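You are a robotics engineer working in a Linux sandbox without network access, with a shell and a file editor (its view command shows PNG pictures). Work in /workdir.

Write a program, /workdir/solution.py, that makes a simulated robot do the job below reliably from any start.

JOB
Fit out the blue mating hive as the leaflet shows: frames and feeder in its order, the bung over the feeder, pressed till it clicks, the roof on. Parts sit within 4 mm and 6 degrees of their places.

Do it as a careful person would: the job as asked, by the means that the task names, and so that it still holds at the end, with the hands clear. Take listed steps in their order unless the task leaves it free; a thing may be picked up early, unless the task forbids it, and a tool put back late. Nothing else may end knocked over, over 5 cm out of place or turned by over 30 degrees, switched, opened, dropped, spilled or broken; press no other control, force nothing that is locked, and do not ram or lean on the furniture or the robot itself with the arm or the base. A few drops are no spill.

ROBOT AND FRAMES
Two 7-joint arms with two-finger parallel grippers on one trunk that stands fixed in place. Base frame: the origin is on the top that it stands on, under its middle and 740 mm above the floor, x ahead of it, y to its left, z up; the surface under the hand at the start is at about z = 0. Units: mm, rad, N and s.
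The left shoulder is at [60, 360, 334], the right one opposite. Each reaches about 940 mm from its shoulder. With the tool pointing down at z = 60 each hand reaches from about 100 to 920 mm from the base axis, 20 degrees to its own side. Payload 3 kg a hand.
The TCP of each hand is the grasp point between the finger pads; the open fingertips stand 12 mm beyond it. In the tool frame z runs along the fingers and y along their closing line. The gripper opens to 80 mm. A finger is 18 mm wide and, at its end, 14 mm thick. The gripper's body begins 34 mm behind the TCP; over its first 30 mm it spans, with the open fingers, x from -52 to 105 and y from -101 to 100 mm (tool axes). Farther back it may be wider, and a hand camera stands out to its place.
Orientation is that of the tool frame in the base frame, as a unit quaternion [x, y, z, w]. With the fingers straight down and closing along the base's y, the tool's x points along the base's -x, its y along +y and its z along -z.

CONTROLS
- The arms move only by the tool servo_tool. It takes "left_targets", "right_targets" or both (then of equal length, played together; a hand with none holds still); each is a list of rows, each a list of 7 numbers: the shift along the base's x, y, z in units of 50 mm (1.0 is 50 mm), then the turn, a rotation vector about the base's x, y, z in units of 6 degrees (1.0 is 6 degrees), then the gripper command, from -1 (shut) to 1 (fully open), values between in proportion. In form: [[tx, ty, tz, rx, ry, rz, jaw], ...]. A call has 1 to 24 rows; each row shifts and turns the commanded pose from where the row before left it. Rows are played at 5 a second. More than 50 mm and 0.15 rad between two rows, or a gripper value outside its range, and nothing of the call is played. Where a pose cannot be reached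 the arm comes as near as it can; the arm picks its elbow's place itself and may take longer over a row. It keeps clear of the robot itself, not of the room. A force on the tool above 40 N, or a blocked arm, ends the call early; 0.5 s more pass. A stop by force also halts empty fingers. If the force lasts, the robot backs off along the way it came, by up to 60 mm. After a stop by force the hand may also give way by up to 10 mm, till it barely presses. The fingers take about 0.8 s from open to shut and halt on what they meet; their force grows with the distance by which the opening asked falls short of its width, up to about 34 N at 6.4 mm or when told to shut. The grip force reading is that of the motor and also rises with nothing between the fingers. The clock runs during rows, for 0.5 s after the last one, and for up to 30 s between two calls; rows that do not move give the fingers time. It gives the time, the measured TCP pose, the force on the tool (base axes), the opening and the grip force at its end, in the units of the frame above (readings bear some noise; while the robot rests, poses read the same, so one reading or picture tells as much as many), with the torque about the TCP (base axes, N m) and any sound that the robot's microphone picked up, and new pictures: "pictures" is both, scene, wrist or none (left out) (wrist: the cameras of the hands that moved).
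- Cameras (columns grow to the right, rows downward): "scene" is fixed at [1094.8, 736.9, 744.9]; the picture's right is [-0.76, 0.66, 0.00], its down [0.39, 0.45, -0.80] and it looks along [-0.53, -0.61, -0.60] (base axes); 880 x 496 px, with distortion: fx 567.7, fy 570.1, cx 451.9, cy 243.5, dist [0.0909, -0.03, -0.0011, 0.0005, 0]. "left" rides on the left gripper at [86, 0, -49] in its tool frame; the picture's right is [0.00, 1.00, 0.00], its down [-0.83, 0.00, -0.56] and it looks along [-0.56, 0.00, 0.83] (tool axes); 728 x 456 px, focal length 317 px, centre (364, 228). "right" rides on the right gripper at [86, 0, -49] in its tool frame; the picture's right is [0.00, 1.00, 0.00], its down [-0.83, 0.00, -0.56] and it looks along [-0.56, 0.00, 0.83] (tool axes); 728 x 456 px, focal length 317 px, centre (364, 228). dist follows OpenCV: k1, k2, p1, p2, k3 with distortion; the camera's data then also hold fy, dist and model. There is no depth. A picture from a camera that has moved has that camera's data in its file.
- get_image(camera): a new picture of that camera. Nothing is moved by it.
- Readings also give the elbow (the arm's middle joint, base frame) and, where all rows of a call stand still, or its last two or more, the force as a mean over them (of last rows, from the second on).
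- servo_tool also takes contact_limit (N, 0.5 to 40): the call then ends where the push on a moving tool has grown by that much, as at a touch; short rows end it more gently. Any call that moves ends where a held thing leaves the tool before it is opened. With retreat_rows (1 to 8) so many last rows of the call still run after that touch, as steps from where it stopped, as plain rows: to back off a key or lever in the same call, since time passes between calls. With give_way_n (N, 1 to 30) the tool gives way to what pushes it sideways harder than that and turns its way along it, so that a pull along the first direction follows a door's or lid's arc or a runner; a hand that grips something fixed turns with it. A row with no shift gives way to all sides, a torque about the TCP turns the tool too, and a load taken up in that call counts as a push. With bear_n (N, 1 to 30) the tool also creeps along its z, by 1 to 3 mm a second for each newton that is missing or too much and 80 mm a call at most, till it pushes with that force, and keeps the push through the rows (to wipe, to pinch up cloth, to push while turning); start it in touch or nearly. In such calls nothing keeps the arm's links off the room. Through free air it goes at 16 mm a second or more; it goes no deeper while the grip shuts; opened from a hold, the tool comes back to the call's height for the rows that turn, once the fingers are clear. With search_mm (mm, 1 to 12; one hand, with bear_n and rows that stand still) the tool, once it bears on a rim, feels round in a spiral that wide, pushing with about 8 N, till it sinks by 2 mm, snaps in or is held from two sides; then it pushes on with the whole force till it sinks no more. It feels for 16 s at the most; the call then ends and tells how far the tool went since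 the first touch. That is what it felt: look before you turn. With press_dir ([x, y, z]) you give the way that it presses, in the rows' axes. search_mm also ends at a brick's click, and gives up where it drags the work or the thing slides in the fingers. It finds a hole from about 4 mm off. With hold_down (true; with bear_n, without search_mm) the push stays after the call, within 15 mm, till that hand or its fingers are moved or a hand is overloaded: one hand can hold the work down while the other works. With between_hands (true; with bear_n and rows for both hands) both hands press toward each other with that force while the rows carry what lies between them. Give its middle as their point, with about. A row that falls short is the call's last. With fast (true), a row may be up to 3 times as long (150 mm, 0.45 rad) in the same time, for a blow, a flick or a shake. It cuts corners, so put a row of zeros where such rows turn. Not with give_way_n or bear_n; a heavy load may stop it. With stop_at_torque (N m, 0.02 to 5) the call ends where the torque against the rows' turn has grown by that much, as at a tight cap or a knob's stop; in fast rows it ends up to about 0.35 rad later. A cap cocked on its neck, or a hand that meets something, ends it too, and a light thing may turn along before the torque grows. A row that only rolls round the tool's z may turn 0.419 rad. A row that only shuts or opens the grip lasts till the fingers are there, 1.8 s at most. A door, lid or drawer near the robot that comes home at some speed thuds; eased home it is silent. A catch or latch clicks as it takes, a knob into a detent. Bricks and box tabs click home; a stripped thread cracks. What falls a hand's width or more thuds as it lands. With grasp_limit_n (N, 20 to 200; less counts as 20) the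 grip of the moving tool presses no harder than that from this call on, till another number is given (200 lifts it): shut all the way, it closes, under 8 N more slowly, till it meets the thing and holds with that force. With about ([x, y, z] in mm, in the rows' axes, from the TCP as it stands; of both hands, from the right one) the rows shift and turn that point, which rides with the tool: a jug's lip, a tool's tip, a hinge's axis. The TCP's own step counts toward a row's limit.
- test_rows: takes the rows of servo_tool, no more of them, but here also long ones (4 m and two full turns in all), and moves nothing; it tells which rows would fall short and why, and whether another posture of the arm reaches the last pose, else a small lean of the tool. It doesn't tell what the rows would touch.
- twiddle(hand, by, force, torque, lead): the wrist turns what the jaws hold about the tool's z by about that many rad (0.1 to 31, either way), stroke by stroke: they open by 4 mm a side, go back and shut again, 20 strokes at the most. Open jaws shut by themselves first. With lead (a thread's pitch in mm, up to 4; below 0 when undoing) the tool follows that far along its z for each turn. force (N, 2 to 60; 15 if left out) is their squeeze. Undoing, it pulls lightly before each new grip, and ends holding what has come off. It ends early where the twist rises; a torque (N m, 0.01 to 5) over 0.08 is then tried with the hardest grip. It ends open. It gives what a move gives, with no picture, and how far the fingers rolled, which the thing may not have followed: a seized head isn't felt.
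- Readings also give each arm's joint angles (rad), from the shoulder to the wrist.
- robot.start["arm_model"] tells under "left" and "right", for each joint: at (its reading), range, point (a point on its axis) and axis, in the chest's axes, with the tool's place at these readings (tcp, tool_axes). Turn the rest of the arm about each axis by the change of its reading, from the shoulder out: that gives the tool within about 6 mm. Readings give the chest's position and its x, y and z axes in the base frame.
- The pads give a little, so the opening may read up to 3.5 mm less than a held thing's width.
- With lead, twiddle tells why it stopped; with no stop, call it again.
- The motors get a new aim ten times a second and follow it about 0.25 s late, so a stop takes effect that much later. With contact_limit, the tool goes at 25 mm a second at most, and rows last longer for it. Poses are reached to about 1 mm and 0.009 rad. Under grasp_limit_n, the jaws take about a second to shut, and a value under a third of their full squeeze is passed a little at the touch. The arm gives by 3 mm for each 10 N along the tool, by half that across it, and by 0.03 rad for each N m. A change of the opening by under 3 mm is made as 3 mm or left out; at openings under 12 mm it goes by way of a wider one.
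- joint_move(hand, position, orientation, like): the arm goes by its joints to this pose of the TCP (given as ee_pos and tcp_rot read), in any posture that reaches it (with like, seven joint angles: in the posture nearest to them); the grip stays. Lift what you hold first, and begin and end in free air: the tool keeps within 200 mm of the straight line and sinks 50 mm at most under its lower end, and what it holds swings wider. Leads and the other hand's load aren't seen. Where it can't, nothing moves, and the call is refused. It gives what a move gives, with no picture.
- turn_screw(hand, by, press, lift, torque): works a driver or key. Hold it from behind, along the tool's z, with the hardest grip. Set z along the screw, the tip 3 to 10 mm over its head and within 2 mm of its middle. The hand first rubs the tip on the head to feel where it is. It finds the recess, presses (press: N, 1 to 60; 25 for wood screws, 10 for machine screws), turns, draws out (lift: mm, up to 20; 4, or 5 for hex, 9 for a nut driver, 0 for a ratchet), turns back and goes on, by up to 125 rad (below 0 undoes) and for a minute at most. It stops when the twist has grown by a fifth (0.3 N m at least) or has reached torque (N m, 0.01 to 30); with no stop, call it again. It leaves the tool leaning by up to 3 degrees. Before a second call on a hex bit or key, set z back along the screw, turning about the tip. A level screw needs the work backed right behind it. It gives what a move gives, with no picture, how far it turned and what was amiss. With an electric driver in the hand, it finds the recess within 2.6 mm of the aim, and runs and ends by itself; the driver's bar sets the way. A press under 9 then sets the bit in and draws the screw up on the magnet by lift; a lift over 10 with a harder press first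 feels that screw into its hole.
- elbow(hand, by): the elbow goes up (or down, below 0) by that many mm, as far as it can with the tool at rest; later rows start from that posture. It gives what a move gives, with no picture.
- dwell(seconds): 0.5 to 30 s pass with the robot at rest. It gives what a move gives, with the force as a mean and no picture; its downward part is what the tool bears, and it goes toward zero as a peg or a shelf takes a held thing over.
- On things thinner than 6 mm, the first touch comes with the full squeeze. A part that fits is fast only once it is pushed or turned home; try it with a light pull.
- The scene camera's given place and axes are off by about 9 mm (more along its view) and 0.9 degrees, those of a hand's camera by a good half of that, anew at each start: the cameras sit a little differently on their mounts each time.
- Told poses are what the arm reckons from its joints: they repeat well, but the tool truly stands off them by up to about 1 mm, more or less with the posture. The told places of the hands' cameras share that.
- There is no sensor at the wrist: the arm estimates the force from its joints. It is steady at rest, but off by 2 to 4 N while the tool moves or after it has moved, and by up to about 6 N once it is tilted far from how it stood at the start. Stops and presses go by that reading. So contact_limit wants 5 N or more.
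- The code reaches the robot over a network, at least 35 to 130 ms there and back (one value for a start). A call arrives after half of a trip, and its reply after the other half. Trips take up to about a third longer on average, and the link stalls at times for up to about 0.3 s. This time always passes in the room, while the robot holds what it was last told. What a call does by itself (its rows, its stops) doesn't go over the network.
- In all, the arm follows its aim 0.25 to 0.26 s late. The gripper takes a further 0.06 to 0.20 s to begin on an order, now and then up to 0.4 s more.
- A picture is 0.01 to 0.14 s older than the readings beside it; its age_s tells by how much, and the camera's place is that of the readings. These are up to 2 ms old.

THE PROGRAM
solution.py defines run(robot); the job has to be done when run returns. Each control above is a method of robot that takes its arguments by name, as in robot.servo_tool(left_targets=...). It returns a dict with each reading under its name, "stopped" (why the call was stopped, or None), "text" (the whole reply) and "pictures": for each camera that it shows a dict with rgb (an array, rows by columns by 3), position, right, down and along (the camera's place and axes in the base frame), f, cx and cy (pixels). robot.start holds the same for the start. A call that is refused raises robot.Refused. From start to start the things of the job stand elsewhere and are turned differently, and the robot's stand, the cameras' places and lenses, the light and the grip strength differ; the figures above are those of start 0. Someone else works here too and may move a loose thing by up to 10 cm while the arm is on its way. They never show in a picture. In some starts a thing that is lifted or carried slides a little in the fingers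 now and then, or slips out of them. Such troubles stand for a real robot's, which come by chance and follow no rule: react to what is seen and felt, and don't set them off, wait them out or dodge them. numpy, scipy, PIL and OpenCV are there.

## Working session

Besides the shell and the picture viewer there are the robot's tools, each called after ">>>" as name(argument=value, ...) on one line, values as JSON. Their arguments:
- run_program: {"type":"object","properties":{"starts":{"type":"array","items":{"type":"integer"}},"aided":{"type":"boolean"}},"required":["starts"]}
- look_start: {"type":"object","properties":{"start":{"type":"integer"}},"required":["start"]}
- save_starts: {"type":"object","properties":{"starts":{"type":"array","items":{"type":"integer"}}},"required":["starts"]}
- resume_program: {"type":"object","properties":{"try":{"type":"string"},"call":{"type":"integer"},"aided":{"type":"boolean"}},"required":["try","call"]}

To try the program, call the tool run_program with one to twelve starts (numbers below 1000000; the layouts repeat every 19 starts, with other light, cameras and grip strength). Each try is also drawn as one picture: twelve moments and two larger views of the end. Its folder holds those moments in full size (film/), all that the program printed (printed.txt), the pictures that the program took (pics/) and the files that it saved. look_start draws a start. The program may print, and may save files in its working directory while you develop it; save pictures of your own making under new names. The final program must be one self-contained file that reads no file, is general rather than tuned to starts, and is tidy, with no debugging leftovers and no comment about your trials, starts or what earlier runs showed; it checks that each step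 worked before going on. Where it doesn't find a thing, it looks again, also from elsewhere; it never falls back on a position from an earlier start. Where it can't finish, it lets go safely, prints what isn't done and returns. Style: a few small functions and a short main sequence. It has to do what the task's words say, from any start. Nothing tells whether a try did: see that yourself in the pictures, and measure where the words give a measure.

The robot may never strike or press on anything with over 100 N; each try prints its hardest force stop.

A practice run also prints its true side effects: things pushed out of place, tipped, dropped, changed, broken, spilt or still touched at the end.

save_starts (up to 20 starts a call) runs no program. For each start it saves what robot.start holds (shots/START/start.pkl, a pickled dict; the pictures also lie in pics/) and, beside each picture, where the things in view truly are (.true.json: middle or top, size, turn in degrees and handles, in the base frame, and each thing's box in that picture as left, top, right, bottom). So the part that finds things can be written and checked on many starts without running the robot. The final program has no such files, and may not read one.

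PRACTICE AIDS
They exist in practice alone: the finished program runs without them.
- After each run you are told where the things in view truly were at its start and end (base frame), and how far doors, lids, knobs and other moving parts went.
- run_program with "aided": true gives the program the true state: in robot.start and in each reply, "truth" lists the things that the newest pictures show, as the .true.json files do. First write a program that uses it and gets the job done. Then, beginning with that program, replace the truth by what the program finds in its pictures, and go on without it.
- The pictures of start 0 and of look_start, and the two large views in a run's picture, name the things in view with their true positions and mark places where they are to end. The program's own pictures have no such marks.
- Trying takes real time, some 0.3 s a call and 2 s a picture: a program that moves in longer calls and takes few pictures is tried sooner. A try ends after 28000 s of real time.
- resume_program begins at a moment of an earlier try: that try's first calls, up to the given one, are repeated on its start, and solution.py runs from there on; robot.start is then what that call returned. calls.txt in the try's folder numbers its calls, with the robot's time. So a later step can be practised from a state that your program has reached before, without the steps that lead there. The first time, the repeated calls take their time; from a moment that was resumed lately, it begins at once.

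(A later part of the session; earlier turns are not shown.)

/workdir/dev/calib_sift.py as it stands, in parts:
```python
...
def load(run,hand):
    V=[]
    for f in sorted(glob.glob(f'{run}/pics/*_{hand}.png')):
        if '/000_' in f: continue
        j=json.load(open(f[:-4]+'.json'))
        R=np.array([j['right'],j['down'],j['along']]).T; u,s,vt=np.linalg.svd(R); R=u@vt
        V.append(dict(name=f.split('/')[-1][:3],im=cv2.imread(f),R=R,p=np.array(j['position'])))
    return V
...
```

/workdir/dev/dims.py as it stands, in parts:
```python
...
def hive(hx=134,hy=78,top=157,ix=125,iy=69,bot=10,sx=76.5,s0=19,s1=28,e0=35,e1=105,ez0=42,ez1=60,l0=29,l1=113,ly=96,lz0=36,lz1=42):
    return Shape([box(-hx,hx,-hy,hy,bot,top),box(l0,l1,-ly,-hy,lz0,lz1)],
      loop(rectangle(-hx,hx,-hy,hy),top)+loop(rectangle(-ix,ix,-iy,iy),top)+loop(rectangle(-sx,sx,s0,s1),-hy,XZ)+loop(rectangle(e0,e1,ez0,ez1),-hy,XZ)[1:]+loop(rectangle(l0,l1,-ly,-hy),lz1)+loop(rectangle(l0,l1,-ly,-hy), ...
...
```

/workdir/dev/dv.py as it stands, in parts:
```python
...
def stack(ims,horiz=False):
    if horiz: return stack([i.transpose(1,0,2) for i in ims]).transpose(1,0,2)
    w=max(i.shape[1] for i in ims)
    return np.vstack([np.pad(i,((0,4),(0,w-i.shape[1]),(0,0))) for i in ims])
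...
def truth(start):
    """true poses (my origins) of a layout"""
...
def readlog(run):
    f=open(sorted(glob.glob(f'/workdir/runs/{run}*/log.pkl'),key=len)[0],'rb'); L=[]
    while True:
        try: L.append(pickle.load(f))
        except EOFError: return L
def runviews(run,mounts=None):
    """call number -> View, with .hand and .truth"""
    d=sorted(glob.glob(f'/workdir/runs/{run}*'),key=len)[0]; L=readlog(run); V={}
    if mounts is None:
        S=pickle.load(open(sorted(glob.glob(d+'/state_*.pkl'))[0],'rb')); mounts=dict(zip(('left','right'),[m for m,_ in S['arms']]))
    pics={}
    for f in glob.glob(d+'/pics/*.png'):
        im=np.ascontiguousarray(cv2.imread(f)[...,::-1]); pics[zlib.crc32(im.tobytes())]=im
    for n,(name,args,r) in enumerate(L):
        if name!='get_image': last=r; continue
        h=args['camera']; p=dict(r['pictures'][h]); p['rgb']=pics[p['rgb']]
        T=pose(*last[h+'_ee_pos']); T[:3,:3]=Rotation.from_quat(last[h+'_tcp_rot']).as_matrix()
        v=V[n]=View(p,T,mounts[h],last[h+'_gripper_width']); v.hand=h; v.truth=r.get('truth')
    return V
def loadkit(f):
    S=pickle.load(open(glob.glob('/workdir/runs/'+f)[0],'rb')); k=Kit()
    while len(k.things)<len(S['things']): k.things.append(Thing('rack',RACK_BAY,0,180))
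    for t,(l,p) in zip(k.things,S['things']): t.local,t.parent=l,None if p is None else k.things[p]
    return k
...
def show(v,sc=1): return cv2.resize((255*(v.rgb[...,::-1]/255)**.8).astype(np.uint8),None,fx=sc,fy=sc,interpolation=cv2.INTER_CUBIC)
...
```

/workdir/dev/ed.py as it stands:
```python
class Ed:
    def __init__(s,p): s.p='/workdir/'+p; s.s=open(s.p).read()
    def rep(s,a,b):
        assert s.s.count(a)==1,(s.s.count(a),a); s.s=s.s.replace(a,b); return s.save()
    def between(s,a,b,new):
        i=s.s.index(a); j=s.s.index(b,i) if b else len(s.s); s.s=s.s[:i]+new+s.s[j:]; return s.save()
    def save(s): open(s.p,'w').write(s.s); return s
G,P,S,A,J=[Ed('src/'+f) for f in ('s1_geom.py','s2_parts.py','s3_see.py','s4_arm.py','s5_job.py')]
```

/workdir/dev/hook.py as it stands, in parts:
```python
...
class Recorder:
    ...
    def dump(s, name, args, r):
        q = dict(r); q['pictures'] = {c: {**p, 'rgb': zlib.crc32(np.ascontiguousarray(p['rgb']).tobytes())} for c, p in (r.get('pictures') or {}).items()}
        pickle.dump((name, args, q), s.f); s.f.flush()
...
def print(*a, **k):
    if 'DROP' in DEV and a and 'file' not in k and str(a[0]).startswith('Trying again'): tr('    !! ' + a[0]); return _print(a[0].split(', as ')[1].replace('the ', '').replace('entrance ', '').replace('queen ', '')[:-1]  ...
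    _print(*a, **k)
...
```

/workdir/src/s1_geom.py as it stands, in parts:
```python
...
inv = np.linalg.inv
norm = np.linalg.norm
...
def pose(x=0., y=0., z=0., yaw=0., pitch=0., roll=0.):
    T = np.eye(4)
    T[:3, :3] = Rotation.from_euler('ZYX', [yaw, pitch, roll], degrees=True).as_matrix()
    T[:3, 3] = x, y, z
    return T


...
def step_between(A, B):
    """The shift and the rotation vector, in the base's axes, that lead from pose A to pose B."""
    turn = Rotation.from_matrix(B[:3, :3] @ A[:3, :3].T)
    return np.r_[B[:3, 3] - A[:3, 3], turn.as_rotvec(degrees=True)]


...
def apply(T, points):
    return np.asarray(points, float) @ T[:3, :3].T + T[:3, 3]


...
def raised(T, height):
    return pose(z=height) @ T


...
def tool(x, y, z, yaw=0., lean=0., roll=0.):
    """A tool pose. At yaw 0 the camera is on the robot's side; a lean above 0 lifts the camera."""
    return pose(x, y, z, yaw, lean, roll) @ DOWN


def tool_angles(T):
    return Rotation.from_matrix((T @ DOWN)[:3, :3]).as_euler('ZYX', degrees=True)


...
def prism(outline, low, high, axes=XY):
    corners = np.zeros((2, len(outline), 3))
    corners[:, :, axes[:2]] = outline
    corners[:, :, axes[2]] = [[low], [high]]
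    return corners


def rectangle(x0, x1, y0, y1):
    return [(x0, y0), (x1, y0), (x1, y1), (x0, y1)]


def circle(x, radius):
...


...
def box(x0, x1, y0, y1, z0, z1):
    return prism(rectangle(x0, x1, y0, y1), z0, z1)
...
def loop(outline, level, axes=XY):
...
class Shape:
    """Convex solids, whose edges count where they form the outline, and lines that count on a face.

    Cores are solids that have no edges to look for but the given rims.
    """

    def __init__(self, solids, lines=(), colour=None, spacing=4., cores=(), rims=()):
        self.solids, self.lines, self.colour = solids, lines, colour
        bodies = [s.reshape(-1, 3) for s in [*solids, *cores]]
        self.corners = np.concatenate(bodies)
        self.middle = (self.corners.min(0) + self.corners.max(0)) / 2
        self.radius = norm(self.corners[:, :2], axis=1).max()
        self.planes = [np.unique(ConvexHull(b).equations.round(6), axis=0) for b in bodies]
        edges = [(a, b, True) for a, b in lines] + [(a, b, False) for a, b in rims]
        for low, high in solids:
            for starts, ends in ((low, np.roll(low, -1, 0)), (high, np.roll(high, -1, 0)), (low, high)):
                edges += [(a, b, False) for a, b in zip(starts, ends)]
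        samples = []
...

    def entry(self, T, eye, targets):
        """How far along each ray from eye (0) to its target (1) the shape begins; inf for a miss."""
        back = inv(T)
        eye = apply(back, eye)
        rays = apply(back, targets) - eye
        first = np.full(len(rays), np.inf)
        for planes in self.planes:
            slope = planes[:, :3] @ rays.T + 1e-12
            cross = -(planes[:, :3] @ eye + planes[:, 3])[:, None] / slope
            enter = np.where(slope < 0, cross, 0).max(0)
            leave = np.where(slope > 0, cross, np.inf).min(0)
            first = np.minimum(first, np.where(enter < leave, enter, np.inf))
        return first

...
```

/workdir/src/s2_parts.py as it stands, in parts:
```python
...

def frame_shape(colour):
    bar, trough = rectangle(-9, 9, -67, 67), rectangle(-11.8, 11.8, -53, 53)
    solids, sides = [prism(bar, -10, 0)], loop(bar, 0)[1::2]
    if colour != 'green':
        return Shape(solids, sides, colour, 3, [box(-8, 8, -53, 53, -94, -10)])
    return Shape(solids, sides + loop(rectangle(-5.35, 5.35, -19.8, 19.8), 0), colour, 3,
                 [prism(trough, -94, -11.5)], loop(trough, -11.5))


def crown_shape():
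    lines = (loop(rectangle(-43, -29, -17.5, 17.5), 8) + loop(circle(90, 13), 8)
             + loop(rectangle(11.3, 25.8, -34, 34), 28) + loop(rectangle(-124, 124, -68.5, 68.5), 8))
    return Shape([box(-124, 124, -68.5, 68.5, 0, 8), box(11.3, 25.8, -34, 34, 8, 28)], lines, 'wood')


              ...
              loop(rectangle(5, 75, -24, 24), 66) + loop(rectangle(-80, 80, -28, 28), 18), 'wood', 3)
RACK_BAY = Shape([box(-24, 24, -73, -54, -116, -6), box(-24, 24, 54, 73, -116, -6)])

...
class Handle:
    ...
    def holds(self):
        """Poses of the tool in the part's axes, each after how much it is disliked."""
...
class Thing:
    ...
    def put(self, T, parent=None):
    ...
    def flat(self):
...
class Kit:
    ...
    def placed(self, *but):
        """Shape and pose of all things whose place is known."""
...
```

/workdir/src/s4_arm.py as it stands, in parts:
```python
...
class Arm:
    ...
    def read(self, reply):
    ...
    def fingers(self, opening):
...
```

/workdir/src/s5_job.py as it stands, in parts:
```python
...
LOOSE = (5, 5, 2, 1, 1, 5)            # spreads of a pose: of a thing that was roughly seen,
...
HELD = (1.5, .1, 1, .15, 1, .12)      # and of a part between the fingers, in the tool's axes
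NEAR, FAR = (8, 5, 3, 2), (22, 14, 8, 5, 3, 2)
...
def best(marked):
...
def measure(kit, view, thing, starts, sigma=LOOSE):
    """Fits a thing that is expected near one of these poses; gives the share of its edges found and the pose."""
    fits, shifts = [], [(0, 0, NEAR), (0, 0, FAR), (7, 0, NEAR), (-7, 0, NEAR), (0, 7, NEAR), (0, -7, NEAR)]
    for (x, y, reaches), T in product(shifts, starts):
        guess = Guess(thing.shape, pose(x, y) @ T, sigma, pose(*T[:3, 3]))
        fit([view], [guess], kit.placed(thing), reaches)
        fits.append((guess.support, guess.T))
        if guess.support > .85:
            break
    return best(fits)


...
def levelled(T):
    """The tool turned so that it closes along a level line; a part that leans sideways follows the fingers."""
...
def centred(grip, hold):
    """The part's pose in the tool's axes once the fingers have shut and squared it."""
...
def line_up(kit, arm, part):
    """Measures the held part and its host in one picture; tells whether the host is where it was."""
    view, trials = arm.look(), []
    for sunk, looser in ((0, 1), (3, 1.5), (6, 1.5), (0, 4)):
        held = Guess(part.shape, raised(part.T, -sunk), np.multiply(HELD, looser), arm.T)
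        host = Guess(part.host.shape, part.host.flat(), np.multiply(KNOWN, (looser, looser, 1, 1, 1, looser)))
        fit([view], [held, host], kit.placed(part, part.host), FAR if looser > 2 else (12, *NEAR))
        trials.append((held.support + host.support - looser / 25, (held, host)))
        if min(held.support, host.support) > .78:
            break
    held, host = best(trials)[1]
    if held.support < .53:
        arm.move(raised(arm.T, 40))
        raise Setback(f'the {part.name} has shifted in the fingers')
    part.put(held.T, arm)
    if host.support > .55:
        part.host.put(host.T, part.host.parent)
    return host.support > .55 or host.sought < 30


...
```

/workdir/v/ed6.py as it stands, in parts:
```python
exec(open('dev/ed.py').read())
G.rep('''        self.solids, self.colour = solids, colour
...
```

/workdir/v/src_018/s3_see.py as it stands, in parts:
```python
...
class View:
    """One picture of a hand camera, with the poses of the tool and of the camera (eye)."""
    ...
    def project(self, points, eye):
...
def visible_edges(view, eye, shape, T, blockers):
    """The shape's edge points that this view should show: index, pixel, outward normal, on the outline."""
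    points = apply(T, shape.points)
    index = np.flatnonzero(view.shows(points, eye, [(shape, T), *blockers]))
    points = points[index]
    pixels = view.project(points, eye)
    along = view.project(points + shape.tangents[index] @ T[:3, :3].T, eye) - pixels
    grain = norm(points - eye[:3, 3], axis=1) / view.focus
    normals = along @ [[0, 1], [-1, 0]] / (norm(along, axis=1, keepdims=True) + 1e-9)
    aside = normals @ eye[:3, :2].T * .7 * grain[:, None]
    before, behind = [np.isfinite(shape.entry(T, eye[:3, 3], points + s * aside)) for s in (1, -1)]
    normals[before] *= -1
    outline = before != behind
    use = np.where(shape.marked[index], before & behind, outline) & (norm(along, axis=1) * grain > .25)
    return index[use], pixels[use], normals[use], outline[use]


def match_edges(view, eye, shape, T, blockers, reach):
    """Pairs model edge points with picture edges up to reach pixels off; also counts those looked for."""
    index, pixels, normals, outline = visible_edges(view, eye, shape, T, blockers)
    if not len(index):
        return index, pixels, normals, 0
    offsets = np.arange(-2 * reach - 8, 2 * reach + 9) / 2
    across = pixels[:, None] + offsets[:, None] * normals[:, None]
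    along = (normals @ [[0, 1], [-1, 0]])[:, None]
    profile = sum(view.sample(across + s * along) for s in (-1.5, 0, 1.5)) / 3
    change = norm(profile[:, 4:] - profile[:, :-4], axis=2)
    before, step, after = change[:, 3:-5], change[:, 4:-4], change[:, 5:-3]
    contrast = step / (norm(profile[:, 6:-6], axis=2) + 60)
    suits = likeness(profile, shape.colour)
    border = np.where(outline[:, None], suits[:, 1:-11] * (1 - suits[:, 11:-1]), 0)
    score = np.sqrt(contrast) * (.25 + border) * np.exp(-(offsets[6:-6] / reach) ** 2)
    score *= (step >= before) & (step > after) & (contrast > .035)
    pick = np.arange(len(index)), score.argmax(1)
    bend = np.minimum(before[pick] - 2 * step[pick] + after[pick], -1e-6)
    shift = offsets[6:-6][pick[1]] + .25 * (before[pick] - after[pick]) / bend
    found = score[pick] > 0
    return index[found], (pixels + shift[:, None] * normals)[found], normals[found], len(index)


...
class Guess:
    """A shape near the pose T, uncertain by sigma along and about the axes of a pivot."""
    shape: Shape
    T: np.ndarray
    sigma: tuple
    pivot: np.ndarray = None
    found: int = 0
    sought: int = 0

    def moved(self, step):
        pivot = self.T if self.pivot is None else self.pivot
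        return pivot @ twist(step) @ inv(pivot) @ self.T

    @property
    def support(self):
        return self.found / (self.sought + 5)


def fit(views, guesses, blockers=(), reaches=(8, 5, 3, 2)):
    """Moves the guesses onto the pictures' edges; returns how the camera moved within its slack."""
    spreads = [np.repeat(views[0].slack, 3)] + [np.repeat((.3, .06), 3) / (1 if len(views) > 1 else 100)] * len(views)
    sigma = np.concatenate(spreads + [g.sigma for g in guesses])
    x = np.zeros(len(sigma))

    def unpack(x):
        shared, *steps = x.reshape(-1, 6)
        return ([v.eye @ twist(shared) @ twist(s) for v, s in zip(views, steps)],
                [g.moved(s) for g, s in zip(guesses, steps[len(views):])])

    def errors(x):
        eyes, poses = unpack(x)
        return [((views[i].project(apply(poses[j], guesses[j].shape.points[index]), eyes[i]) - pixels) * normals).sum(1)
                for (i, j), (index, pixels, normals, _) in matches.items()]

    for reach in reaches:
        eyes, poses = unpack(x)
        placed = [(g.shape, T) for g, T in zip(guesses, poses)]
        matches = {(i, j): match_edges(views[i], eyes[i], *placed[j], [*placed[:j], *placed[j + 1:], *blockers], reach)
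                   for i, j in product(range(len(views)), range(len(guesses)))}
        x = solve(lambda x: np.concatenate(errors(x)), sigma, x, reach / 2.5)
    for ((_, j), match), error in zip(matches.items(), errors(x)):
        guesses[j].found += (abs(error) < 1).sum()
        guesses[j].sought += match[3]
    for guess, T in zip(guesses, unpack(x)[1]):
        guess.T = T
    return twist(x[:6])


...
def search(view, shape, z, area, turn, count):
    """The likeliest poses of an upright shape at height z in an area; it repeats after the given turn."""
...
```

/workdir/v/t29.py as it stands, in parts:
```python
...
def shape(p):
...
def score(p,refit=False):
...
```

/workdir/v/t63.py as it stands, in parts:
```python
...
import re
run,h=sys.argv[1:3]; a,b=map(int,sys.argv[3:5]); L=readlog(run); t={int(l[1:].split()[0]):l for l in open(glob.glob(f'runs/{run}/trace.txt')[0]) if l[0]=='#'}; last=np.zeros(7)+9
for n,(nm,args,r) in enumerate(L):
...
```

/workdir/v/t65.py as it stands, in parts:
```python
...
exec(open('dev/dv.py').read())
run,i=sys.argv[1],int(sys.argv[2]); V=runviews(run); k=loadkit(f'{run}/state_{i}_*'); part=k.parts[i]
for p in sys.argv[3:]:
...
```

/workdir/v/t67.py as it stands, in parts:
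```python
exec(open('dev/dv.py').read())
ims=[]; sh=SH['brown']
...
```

View /workdir/v/a.png

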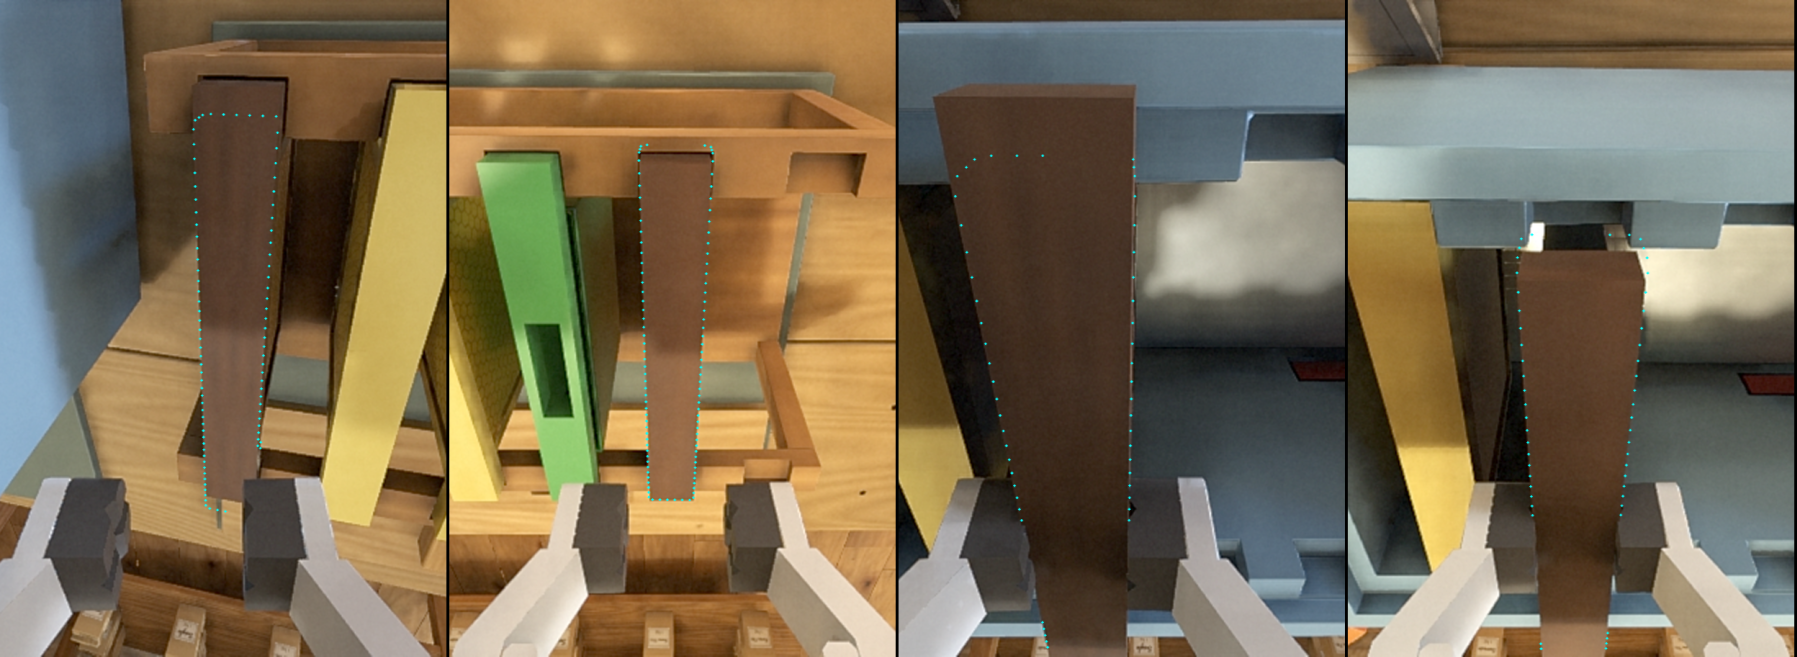

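```bash
cd /workdir; export OMP_NUM_THREADS=1; cat > v/t68.py <<'E'
# frames: confirm and line_up against truth, with lengthwise errors put in.  prefix half
exec(open('dev/dv.py').read())
import re
cv2.setNumThreads(1)
class St:
    def look(s): return s.v
    def move(s,*a): pass
def toolT(r,h):
    T=pose(*r[h+'_ee_pos']); T[:3,:3]=Rotation.from_quat(r[h+'_tcp_rot']).as_matrix(); return T
runs=sorted(d.split('/')[-1] for d in glob.glob(f'runs/{sys.argv[1]}*'))[int(sys.argv[2])::2]; out=[]
for run in runs:
    V=runviews(run); L=readlog(run); t=open(f'runs/{run}/trace.txt').read(); st=int(run.split('start')[1]); TT=[P for n,P in truth(st) if n in('yellow','brown','green')]
    for i in range(2,8):
        if f'=== {i} ' not in t: continue
        sec=t.split(f'=== {i} ')[1].split('===')[0]; nc=int(re.search(r'#(\d+) take>confirm PIC',sec)[1]); ng=int(re.search(r'#(\d+) t\d+ take>fingers',sec)[1])
        nl=[int(x) for x in re.findall(r'#(\d+) insert>insert>line_up PIC',sec.split('left the tool')[0])][:2]
        k=loadkit(f'{run}/state_{i}_*'); p=k.parts[i]; T0=p.T; true=min(TT,key=lambda P:norm(P[:2,3]-T0[:2,3])); e0=apply(inv(T0),true[:3,3])[1]; row=dict(run=run,i=i,e0=e0,c=[],l=[])
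        for d in (0,4,-4,8,-8):
            p.put(T0@pose(y=e0+d)); s,T=measure(k,V[nc],p,[p.T,p.flat()]); row['c'].append((apply(inv(T0),T[:3,3])[1]-e0,s))
        Tg=toolT(L[ng][2],V[nc].hand); yaw,lean,roll=tool_angles(Tg); Tt=T0@pose(y=e0); hold=min((h for _,h in p.handles[0].holds()),key=lambda h:norm(step_between(Tt@h,levelled(Tg))))
        loc=centred(inv(levelled(Tg))@Tt,hold); a=St()
        for n in nl:
            a.v=V[n]; a.T=V[n].tool; H=k.hive.T
            for d in (0,3,-3,6,-6):
                p.parent,p.local=a,pose(d)@loc; k.hive.put(H)
                try: line_up(k,a,p); row['l'].append(p.local[0,3]-loc[0,3])
                except Setback: row['l'].append(99)
        out.append(row)
pickle.dump(out,open(f'v/t68_{sys.argv[2]}.pkl','wb'))
E
cat > v/t69.py <<'E'
import pickle,numpy as np
np.set_printoptions(suppress=True,linewidth=200,precision=1)
R=pickle.load(open('v/t68_0.pkl','rb'))+pickle.load(open('v/t68_1.pkl','rb'))
print('survey err',np.percentile([abs(r['e0']) for r in R],[50,90,100]),[(r['run'][-2:],r['i'],round(r['e0'],1)) for r in R if abs(r['e0'])>2.5])
for name,ids in (('yellow',(2,5,6)),('brown',(3,4)),('green',(7,))):
    Q=[r for r in R if r['i'] in ids]; C=np.array([r['c'] for r in Q]); Lu=np.array([r['l'] for r in Q if len(r['l'])==10])
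    print(name,len(Q),'confirm bad',(abs(C[...,0])>1.6).sum(0),'support',np.percentile(C[:,0,1]*100,[0,10,50]),'| line bad',(abs(Lu)>1.8).sum(0),'lost',(Lu==99).sum(0),'sd %.2f'%np.std(Lu[:,5]))
E
(time (python3 v/t68.py 020 0 & python3 v/t68.py 020 1; wait)) 2>&1 | tail -5; python3 v/t69.py; grep "put find" runs/020_start86/trace.txt | cut -c1-90
```

```text
real	5m45.708s
user	10m37.120s
sys	0m5.337s
survey err [0.7 1.5 2. ] []
yellow 34 confirm bad [11 28  7 33 34] support [91.9 93.7 94.9] | line bad [ 0 13 19 33 34  0 20 19 34 34] lost [0 0 0 0 0 0 0 0 0 0] sd 0.35
brown 24 confirm bad [ 2 10  2 11 19] support [80.  86.2 89.5] | line bad [ 0 13 12 20 21  0 15 14 21 21] lost [0 0 0 0 0 0 0 0 0 0] sd 0.37
green 11 confirm bad [0 0 0 0 1] support [82.1 84.  85.6] | line bad [ 0  3  4  7  6  0  3  4 10  8] lost [0 0 0 0 0 0 0 0 0 0] sd 0.41
    put find hive body [384.9 229.5   0.3  88.1  -0.1   0.4] mark 0.96
    put find stand [507.3 -28.9   0.6   3.0  -0.2  -0.4] mark 0.87
    put find feeder [413.6 558.3 116.3  91.2  -0.3   0.1] mark 0.95
    put find floor slide [615.5  84.9   9.9   3.2  -0.4   0.4] mark 0.92
    put find entrance block [604.1 271.7  10.1  93.5   0.2   0.0] mark 0.87
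    put find yellow frame [412.3 637.5 116.9  91.1  -0.8   0.0] mark 0.95
    put find brown frame [416.3 438.4 116.2  91.1  -0.3   0.2] mark 0.92
    put find brown frame [413.3 597.7 116.9  91.1  -0.6   0.1] mark 0.88
    put find yellow frame [414.4 518.1 116.5  90.9  -0.7   0.1] mark 0.90
    put find yellow frame [415.2 478.0 116.6  91.2  -0.7   0.1] mark 0.86
    put find crown board [594.4 541.9   9.2  91.1  -0.1  -0.4] mark 0.95
    put find queen cage [626.5 -16.5  11.0  15.4  -0.4   0.2] mark 0.85
    put find bung [457.0 -31.1  21.6  -1.1   0.0  -0.0] mark 0.78
    put find roof [ 592.1 -215.2    9.9   95.4   -1.4    2.3] mark 0.97
```

```bash
cd /workdir; export OMP_NUM_THREADS=1; python3 - <<'E'
s=open('v/t68.py').read()
pre=s.split("runs=sorted")[0]
open('v/t68a.py','w').write(pre+'''
out=[]
for run in sorted(d.split('/')[-1] for d in glob.glob(f'runs/{sys.argv[1]}*')):
    V=runviews(run); L=readlog(run); t=open(f'runs/{run}/trace.txt').read(); st=int(run.split('start')[1]); TT=[P for n,P in truth(st) if n in('yellow','brown','green')]
    def pack(v): return dict(rgb=v.rgb.astype(np.uint8),f=v.focus,cx=v.centre[0]+.5,cy=v.centre[1]+.5),v.tool,inv(v.tool)@v.eye,2*(inv(v.tool)@v.fingers[0][1])[1,3]
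    for i in range(2,8):
        if f'=== {i} ' not in t: continue
        sec=t.split(f'=== {i} ')[1].split('===')[0]; nc=int(re.search(r'#(\\d+) take>confirm PIC',sec)[1]); ng=int(re.search(r'#(\\d+) t\\d+ take>fingers',sec)[1])
        nl=[int(x) for x in re.findall(r'#(\\d+) insert>insert>line_up PIC',sec.split('left the tool')[0])][:2]
        k=loadkit(f'{run}/state_{i}_*'); p=k.parts[i]; T0=p.T; true=min(TT,key=lambda P:norm(P[:2,3]-T0[:2,3])); e0=apply(inv(T0),true[:3,3])[1]
        Tg=toolT(L[ng][2],V[nc].hand); Tt=T0@pose(y=e0); hold=min((h for _,h in p.handles[0].holds()),key=lambda h:norm(step_between(Tt@h,levelled(Tg))))
        out.append(dict(run=run,i=i,Tt=Tt,e0=e0,loc=centred(inv(levelled(Tg))@Tt,hold),c=pack(V[nc]),l=[pack(V[n]) for n in nl]))
pickle.dump(out,open('v/frames.pkl','wb'))
''')
open('v/t68.py','w').write(pre+'''
out=[]; part=sys.argv[1]
for r in pickle.load(open('v/frames.pkl','rb'))[int(sys.argv[2])::2]:
    k=loadkit(f"{r['run']}/state_{r['i']}_*"); p=k.parts[r['i']]; row=dict(run=r['run'],i=r['i'],e0=r['e0'],c=[],l=[]); Tt,loc=r['Tt'],r['loc']; v=View(*r['c']); a=St()
    for d in (0,4,-4,8,-8) if 'c' in part else ():
        p.put(Tt@pose(y=d)); s,T=measure(k,v,p,[p.T,p.flat()]); row['c'].append((apply(inv(Tt),T[:3,3])[1],s))
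    for q in r['l'] if 'l' in part else ():
        a.v=View(*q); a.T=a.v.tool; H=k.hive.T
        for d in (0,3,-3,6,-6):
            p.parent,p.local=a,pose(d)@loc; k.hive.put(H)
            try: line_up(k,a,p); row['l'].append(p.local[0,3]-loc[0,3])
            except Setback: row['l'].append(99)
    out.append(row)
pickle.dump(out,open(f'v/t68_{sys.argv[2]}.pkl','wb'))
''')
E
python3 v/t68a.py 020; cat > v/t70.py <<'E'
exec(open('dev/dv.py').read())
R=pickle.load(open('v/frames.pkl','rb')); ims=[]
for r in [R[k] for k in (0,1,5,13,15,17,26,28,35,38)]:
    col=[]
    for v,T in ((View(*r['c']),r['Tt']),(View(*r['l'][1]),r['l'][1][1]@r['loc'])):
        e=min((-67,67),key=lambda e:norm(apply(T,[0,e,0])-v.eye[:3,3])); P=v.project(apply(T,[(x,e,z) for z in (0,-10) for x in (-9,9)]),v.eye); c=P.mean(0).astype(int); w=75
        im=show(v,1)[max(0,c[1]-w):c[1]+w,c[0]-w:c[0]+w].copy()
        for q in P: cv2.circle(im,(int(q[0]-c[0]+w),int(q[1]-max(0,c[1]-w))),1,(255,255,0),-1)
        col.append(im)
    ims.append(stack(col))
cv2.imwrite('v/a.png',stack(ims,True))
E
python3 v/t70.py
```

```text
Traceback (most recent call last):
  File "/workdir/v/t70.py", line 5, in <module>
    for v,T in ((View(*r['c']),r['Tt']),(View(*r['l'][1]),r['l'][1][1]@r['loc'])):
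                                               ~~~~~~^^^
IndexError: list index out of range
```

View /workdir/v/a.png

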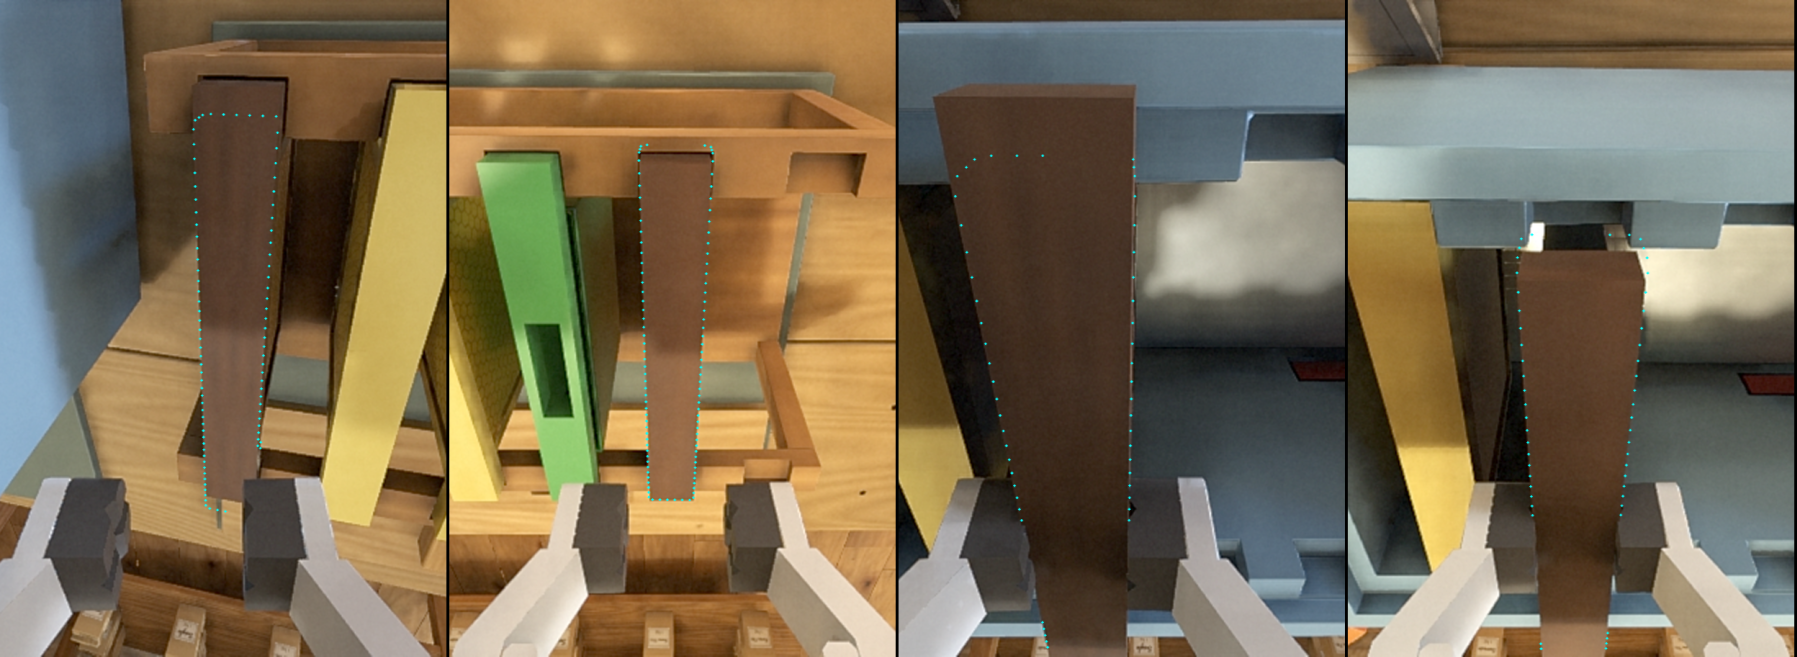

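```bash
cd /workdir; export OMP_NUM_THREADS=1; sed -i "s/^R=pickle.load(open('v\/frames.pkl','rb'));/R=[r for r in pickle.load(open('v\/frames.pkl','rb')) if len(r['l'])==2];/" v/t70.py; python3 v/t70.py
```

```text
(no output)
```

View /workdir/v/a.png

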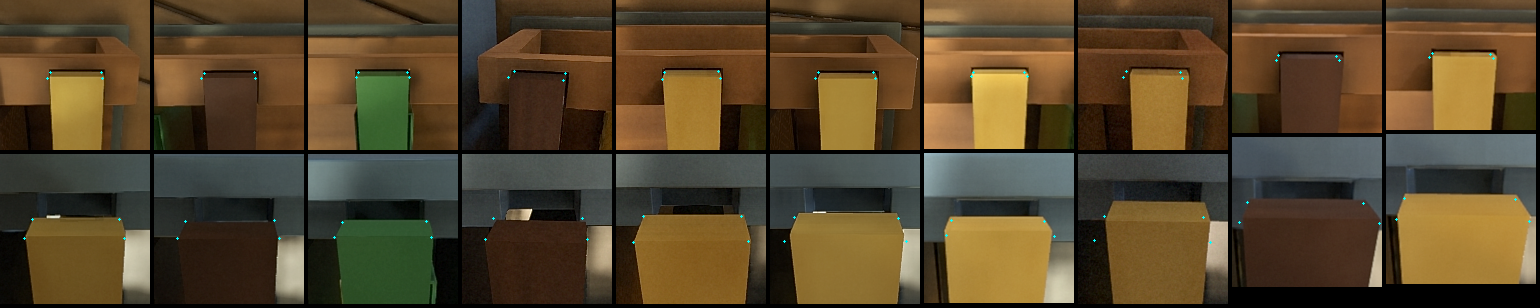

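```bash
cd /workdir; export OMP_NUM_THREADS=1; python3 - <<'E'
exec(open('dev/ed.py').read())
G.rep('''    Cores are solids that have no edges to look for but the given rims.
    """

    def __init__(self, solids, lines=(), colour=None, spacing=4., cores=(), rims=()):
        self.solids, self.lines, self.colour = solids, lines, colour
        bodies = [s.reshape(-1, 3) for s in [*solids, *cores]]
''','''    Cores are solids that have no edges to look for but the given rims. Bulk only takes room and hides things.
    """

    def __init__(self, solids, lines=(), colour=None, spacing=4., cores=(), rims=(), bulk=()):
        self.solids, self.lines, self.colour, self.outlined = solids, lines, colour, len(solids) + len(cores)
        bodies = [s.reshape(-1, 3) for s in [*solids, *cores, *bulk]]
''')
G.rep('''    def entry(self, T, eye, targets):''','''    def entry(self, T, eye, targets, bodies=None):''')
G.rep('''        for planes in self.planes:
            slope''','''        for planes in self.planes[:bodies]:
            slope''')
S.rep("shape.entry(T, eye[:3, 3], points + s * aside))","shape.entry(T, eye[:3, 3], points + s * aside, shape.outlined))")
P.between("def frame_shape","def crown_shape",'''def frame_shape(colour):
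    """The top bar's short ends alone tell where it is lengthwise, so they count three times."""
    bar, trough = rectangle(-9, 9, -67, 67), rectangle(-11.8, 11.8, -53, 53)
    solids, sides, ends = [prism(bar, -10, 0)], loop(bar, 0)[1::2], 2 * (loop(bar, 0) + loop(bar, -10))[::2]
    if colour != 'green':
        return Shape(solids, sides, colour, 3, rims=ends, bulk=[box(-8, 8, -53, 53, -94, -10)])
    return Shape(solids, sides + loop(rectangle(-5.35, 5.35, -19.8, 19.8), 0), colour, 3, [prism(trough, -30, -11.5)],
                 ends + loop(trough, -11.5), [prism(trough, -94, -30)])


''')
E
(time (python3 v/t68.py cl 0 & python3 v/t68.py cl 1; wait)) 2>&1 | tail -3; python3 v/t69.py
```

```text
real	4m31.831s
user	8m37.113s
sys	0m1.033s
survey err [0.7 1.5 2. ] []
yellow 34 confirm bad [12 28  6 30 29] support [90.1 94.2 95.5] | line bad [ 0  9 28 32 34  0 16 18 33 33] lost [0 0 0 1 0 0 0 0 0 2] sd 0.37
brown 24 confirm bad [ 2  6  1 15 18] support [79.8 86.1 90.1] | line bad [ 0 13 14 20 21  0 15 12 21 20] lost [0 0 0 0 0 0 0 0 0 0] sd 0.38
green 11 confirm bad [0 0 0 0 2] support [83.6 85.6 86.9] | line bad [ 0  6  9 11 11  0  3  4 11  9] lost [0 0 0 0 0 0 0 0 0 0] sd 0.41
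```

```bash
cd /workdir; export OMP_NUM_THREADS=1; python3 - <<'E'
exec(open('dev/ed.py').read())
P.rep("RACK_BAY = Shape([box(-24, 24, -73, -54, -116, -6), box(-24, 24, 54, 73, -116, -6)])","RACK_BAY = Shape([box(-24, 24, -73, -54, -116, -11), box(-24, 24, 54, 73, -116, -11)])")
E
cat > v/t71.py <<'E'
exec(open('dev/dv.py').read())
R=[r for r in pickle.load(open('v/frames.pkl','rb')) if len(r['l'])==2]
for r in [R[k] for k in (0,1,5,13,15,17,26,28,35,38)]:
    k=loadkit(f"{r['run']}/state_{r['i']}_*"); p=k.parts[r['i']]; v=View(*r['l'][1]); s=p.shape.colour[:3]
    for d in (0,1.5,-1.5,3,-3,6,-6):
        g=Guess(p.shape,v.tool@pose(d)@r['loc'],HELD,v.tool); fit([v],[g],[],(12,*NEAR)); s+=' %4.1f %d/%d'%((inv(v.tool)@g.T)[0,3]-r['loc'][0,3],g.found,g.sought)
    print(s); s='   '; v=View(*r['c'])
    for d in (0,1.5,-1.5,3,-3,6,-6):
        g=Guess(p.shape,r['Tt']@pose(y=d),LOOSE); fit([v],[g],k.placed(p),NEAR); s+=' %4.1f %d/%d'%(apply(inv(r['Tt']),g.T[:3,3])[1],g.found,g.sought)
    print(s)
E
python3 v/t71.py
```

```text
yel  0.4 71/71  0.6 69/69  0.2 72/72  0.7 69/69 -3.5 64/69  5.4 63/75 -3.8 64/69
    -1.1 124/124 -1.1 124/124 -1.2 124/124  0.6 124/124 -1.2 124/124  6.6 121/124 -1.2 124/124
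bro -0.2 73/74 -0.1 73/74 -0.4 72/72  4.4 65/76 -3.6 55/70  4.8 65/76 -4.0 55/70
     1.0 119/124  1.0 118/124  1.0 118/124  1.1 118/124  0.1 117/124  6.0 97/124 -1.7 119/126
gre  0.5 122/136  0.7 121/136  0.3 123/136  0.8 121/136 -2.8 100/132  5.0 110/159 -5.4 77/128
     0.5 210/227  0.6 211/227  0.5 210/227  0.6 210/227  0.5 209/227  5.4 184/227 -1.2 204/227
bro -0.1 55/62  0.2 54/62 -0.3 55/62  2.2 55/64 -0.6 53/62  6.0 55/66 -5.1 47/59
     1.0 142/163  1.0 143/163  1.0 143/163  1.0 143/163 -1.9 143/164  6.4 124/163 -6.1 128/159
yel  0.6 62/62  0.8 62/62  0.4 62/62  2.3 51/62 -2.9 43/58  5.7 57/64 -4.8 50/58
     0.8 130/130  0.9 130/130  0.8 130/130  0.9 130/130 -1.0 125/130  7.0 103/124 -1.1 125/130
yel  0.7 44/62  0.9 43/62 -1.3 31/60  1.2 44/62 -3.1 30/58  5.2 39/64 -6.1 19/56
     0.1 124/124  0.1 124/124 -1.7 125/126  0.1 124/124 -1.7 125/126  6.2 122/124 -1.7 125/126
yel  0.8 74/74  1.0 74/74 -1.7 67/73  1.2 74/74 -1.8 68/74  4.7 69/74 -5.9 46/70
     1.2 121/124  1.2 121/124  1.2 121/124  1.2 121/124  1.2 121/124  6.9 121/124 -0.4 106/124
yel  0.3 35/60  2.6 51/62 -1.0 46/60  2.8 52/62 -3.3 38/58  6.3 51/64 -5.5 32/56
     1.0 125/125  1.0 125/125 -0.8 126/130  1.0 125/125 -0.9 126/130  7.2 122/124 -5.5 103/130
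bro  0.5 62/62  0.6 62/62 -2.4 54/60  3.1 54/64 -2.6 54/60  6.0 38/63 -5.9 34/58
     1.4 119/124  1.4 119/124  0.5 119/124  1.4 119/124  0.5 119/124  5.9 99/124 -6.9 98/124
yel  0.7 60/60  0.9 60/60 -2.5 40/58  4.4 51/62 -2.7 40/58  5.3 51/64 -5.9 32/56
     0.6 124/124  0.6 124/124 -0.7 124/124  0.6 124/124 -0.7 124/124  6.2 121/124 -0.7 124/124
```

```bash
cd /workdir; export OMP_NUM_THREADS=1; python3 - <<'E'
exec(open('dev/ed.py').read())
S.rep('''up to reach pixels off; also counts those looked for."""''','''up to reach pixels off: index, pixel, normal, score.

    Also counts the points that were looked for.
    """''')
S.rep("        return index, pixels, normals, 0\n","        return index, pixels, normals, np.zeros(0), 0\n")
S.rep("normals[found], len(index)","normals[found], score[pick][found], len(index)")
S.rep("(index, pixels, normals, _) in matches","(index, pixels, normals, *_) in matches")
S.rep('''    sought: int = 0
''','''    sought: int = 0
    score: float = 0
''')
S.rep('''        return self.found / (self.sought + 5)
''','''        """The share of its edges that were found."""
        return self.found / (self.sought + 5)

    @property
    def clarity(self):
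        """How plainly its edges show, by their contrast and colour."""
        return self.score / (self.sought + 5)
''')
S.rep('''    for ((_, j), match), error in zip(matches.items(), errors(x)):
        guesses[j].found += (abs(error) < 1).sum()
        guesses[j].sought += match[3]
''','''    for ((_, j), (*_, scores, sought)), error in zip(matches.items(), errors(x)):
        guesses[j].found += (abs(error) < 1).sum()
        guesses[j].score += scores[abs(error) < 1].sum()
        guesses[j].sought += sought
''')
J.rep('''        fits.append((guess.support, guess.T))
        if guess.support > .85:
            break
    return best(fits)
''','''        fits.append((guess.support + guess.clarity, guess))
        if guess.support > .85 and len(fits) > len(starts):
            break
    guess = best(fits)[1]
    return guess.support, guess.T
''')
J.rep('''    view, trials = arm.look(), []
    for sunk''','''    view, trials = arm.look(), []
    slid = [Guess(part.shape, arm.T @ pose(x) @ part.local, HELD, arm.T) for x in (0, 3, -3, 6, -6)]
    for guess in slid:
        fit([view], [guess], (), (12, *NEAR))
    slid[0].score *= 1.06
    start = max(slid, key=lambda guess: guess.clarity)
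    start = part.T if start is slid[0] or start.support < .55 else start.T
    for sunk''')
J.rep("held = Guess(part.shape, raised(part.T, -sunk)","held = Guess(part.shape, raised(start, -sunk)")
E
(time (python3 v/t68.py cl 0 & python3 v/t68.py cl 1; wait)) 2>&1 | tail -3; python3 v/t69.py
```

```text
real	5m25.602s
user	9m25.721s
sys	0m0.817s
survey err [0.7 1.5 2. ] []
yellow 34 confirm bad [ 1  1  4 21  5] support [93.8 95.7 96.1] | line bad [1 4 4 6 5 0 0 0 0 1] lost [0 0 0 0 0 0 0 0 0 0] sd 0.37
brown 24 confirm bad [ 2  6  1 11  4] support [81.2 85.3 92.2] | line bad [1 3 1 3 2 0 0 0 0 0] lost [0 0 0 0 0 0 0 0 0 0] sd 0.37
green 11 confirm bad [0 0 0 0 0] support [83.3 84.4 88. ] | line bad [0 0 1 2 1 0 0 0 0 0] lost [0 0 0 0 0 0 0 0 0 0] sd 0.42
```

```bash
cd /workdir; export OMP_NUM_THREADS=1; python3 - <<'E'
import pickle,numpy as np
np.set_printoptions(suppress=True,linewidth=200,precision=1)
R=pickle.load(open('v/t68_0.pkl','rb'))+pickle.load(open('v/t68_1.pkl','rb'))
for r in R:
    c=np.array(r['c'])[:,0]; l=np.array(r['l'])
    if abs(c[0])>1.6 or (len(l) and abs(l).max()>1.8): print(r['run'],r['i'],c,l)
print(np.mean([r['c'][0][0] for r in R]), np.mean([r['l'][5] for r in R if len(r['l'])==10]))
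E
```

```text
020_start79 4 [ 1.2  1.2  1.1  1.3 -1.9] [ 0.5  0.6 -3.   0.6 -3.3  0.6  0.7  0.7  0.7  0.7]
020_start80 2 [-0.1 -0.1 -0.2  6.1 -0.1] [-0.4 -0.5 -0.5  5.  -0.5  0.   0.   0.   0.   0. ]
020_start80 4 [ 0.7  0.7  0.7  0.7 -0.1] [-0.8  3.6 -0.9 -0.9 -0.9 -0.5 -0.6 -0.6 -0.6 -0.6]
020_start81 4 [1.  1.1 0.9 1.  1. ] [-5.2  7.4 -0.5  7.4 -5.2 -0.1 -0.1 -0.5 -0.1 -0.1]
020_start82 2 [ 0.1  0.2 -1.7  6.2 -1.8] [-0.3 -0.1 -0.1  5.3 -0.1 -0.3 -0.3 -0.1 -0.1 -0.1]
020_start82 6 [-1.7 -1.6 -1.7  0.1 -1.8] [-0. -0. -0. -0. -0.  0.  0.  0.  0.  0.]
020_start83 2 [0.6 0.7 0.6 6.6 0.5] [ 0.2 -3.1 -3.1  4.3 -3.1  0.4  0.7  0.4  0.4  0.2]
020_start84 2 [ 1.   1.   0.9  7.2 -0.9] [ 0.5  0.7  0.7 11.8 -1.8  0.9  0.9  0.9  0.9 -6.3]
020_start84 4 [ 1.   1.   0.9  1.  -5.6] [-0.1  5.7 -0.2  5.7 -0.2 -0.  -0.  -0.  -0.  -0. ]
020_start87 7 [0.7 1.5 0.6 1.6 0.5] [0.6 0.9 0.7 7.5 0.7 0.7 1.1 0.9 0.9 0.9]
020_start91 3 [1.6 1.7 1.6 0.9 1.5] [0.7 0.7 0.7 0.7 0.7 0.8 1.1 1.  1.  0.9]
020_start80 5 [-0.5 -0.4 -2.2 -0.5 -2.3] [ 3.6  3.5  3.6  3.6 -4.7 -0.3 -0.3 -0.3 -0.3 -0.3]
020_start83 3 [ 1.8  1.8  1.7  6.1 -0.5] [0.4 0.5 0.5 0.5 0.5 0.6 0.9 0.6 0.6 0.6]
020_start83 5 [0.8 0.8 0.7 0.9 0.6] [0.3 3.5 0.4 0.4 0.4 0.  0.1 0.1 0.1 0.1]
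020_start84 7 [0.3 0.4 0.3 0.5 0.2] [ 0.5  0.6 -2.8  5.3 -7.1  0.8  1.3  0.9  0.9  0.9]
020_start87 6 [0.6 0.7 0.5 7.2 0.5] [ 0.3  0.6 -4.1  0.4 -4.5  0.4  0.7  0.5  0.5  0.5]
020_start88 4 [1.5 1.6 1.5 1.7 1.4] [ 0.3  0.4  0.4 10.   0.4  0.3  0.8  0.4  0.4  0.4]
020_start88 6 [1.1 1.2 1.1 1.2 1. ] [0.6 1.  0.7 9.3 0.7 0.9 1.3 1.  1.  1. ]
020_start94 2 [-0.3 -0.3 -0.4  5.3 -0.4] [-0.1 -2.9 -2.9 -0.1 -2.9  0.   0.   0.   0.   0. ]
0.5488520978904232 0.3278437367227558
```

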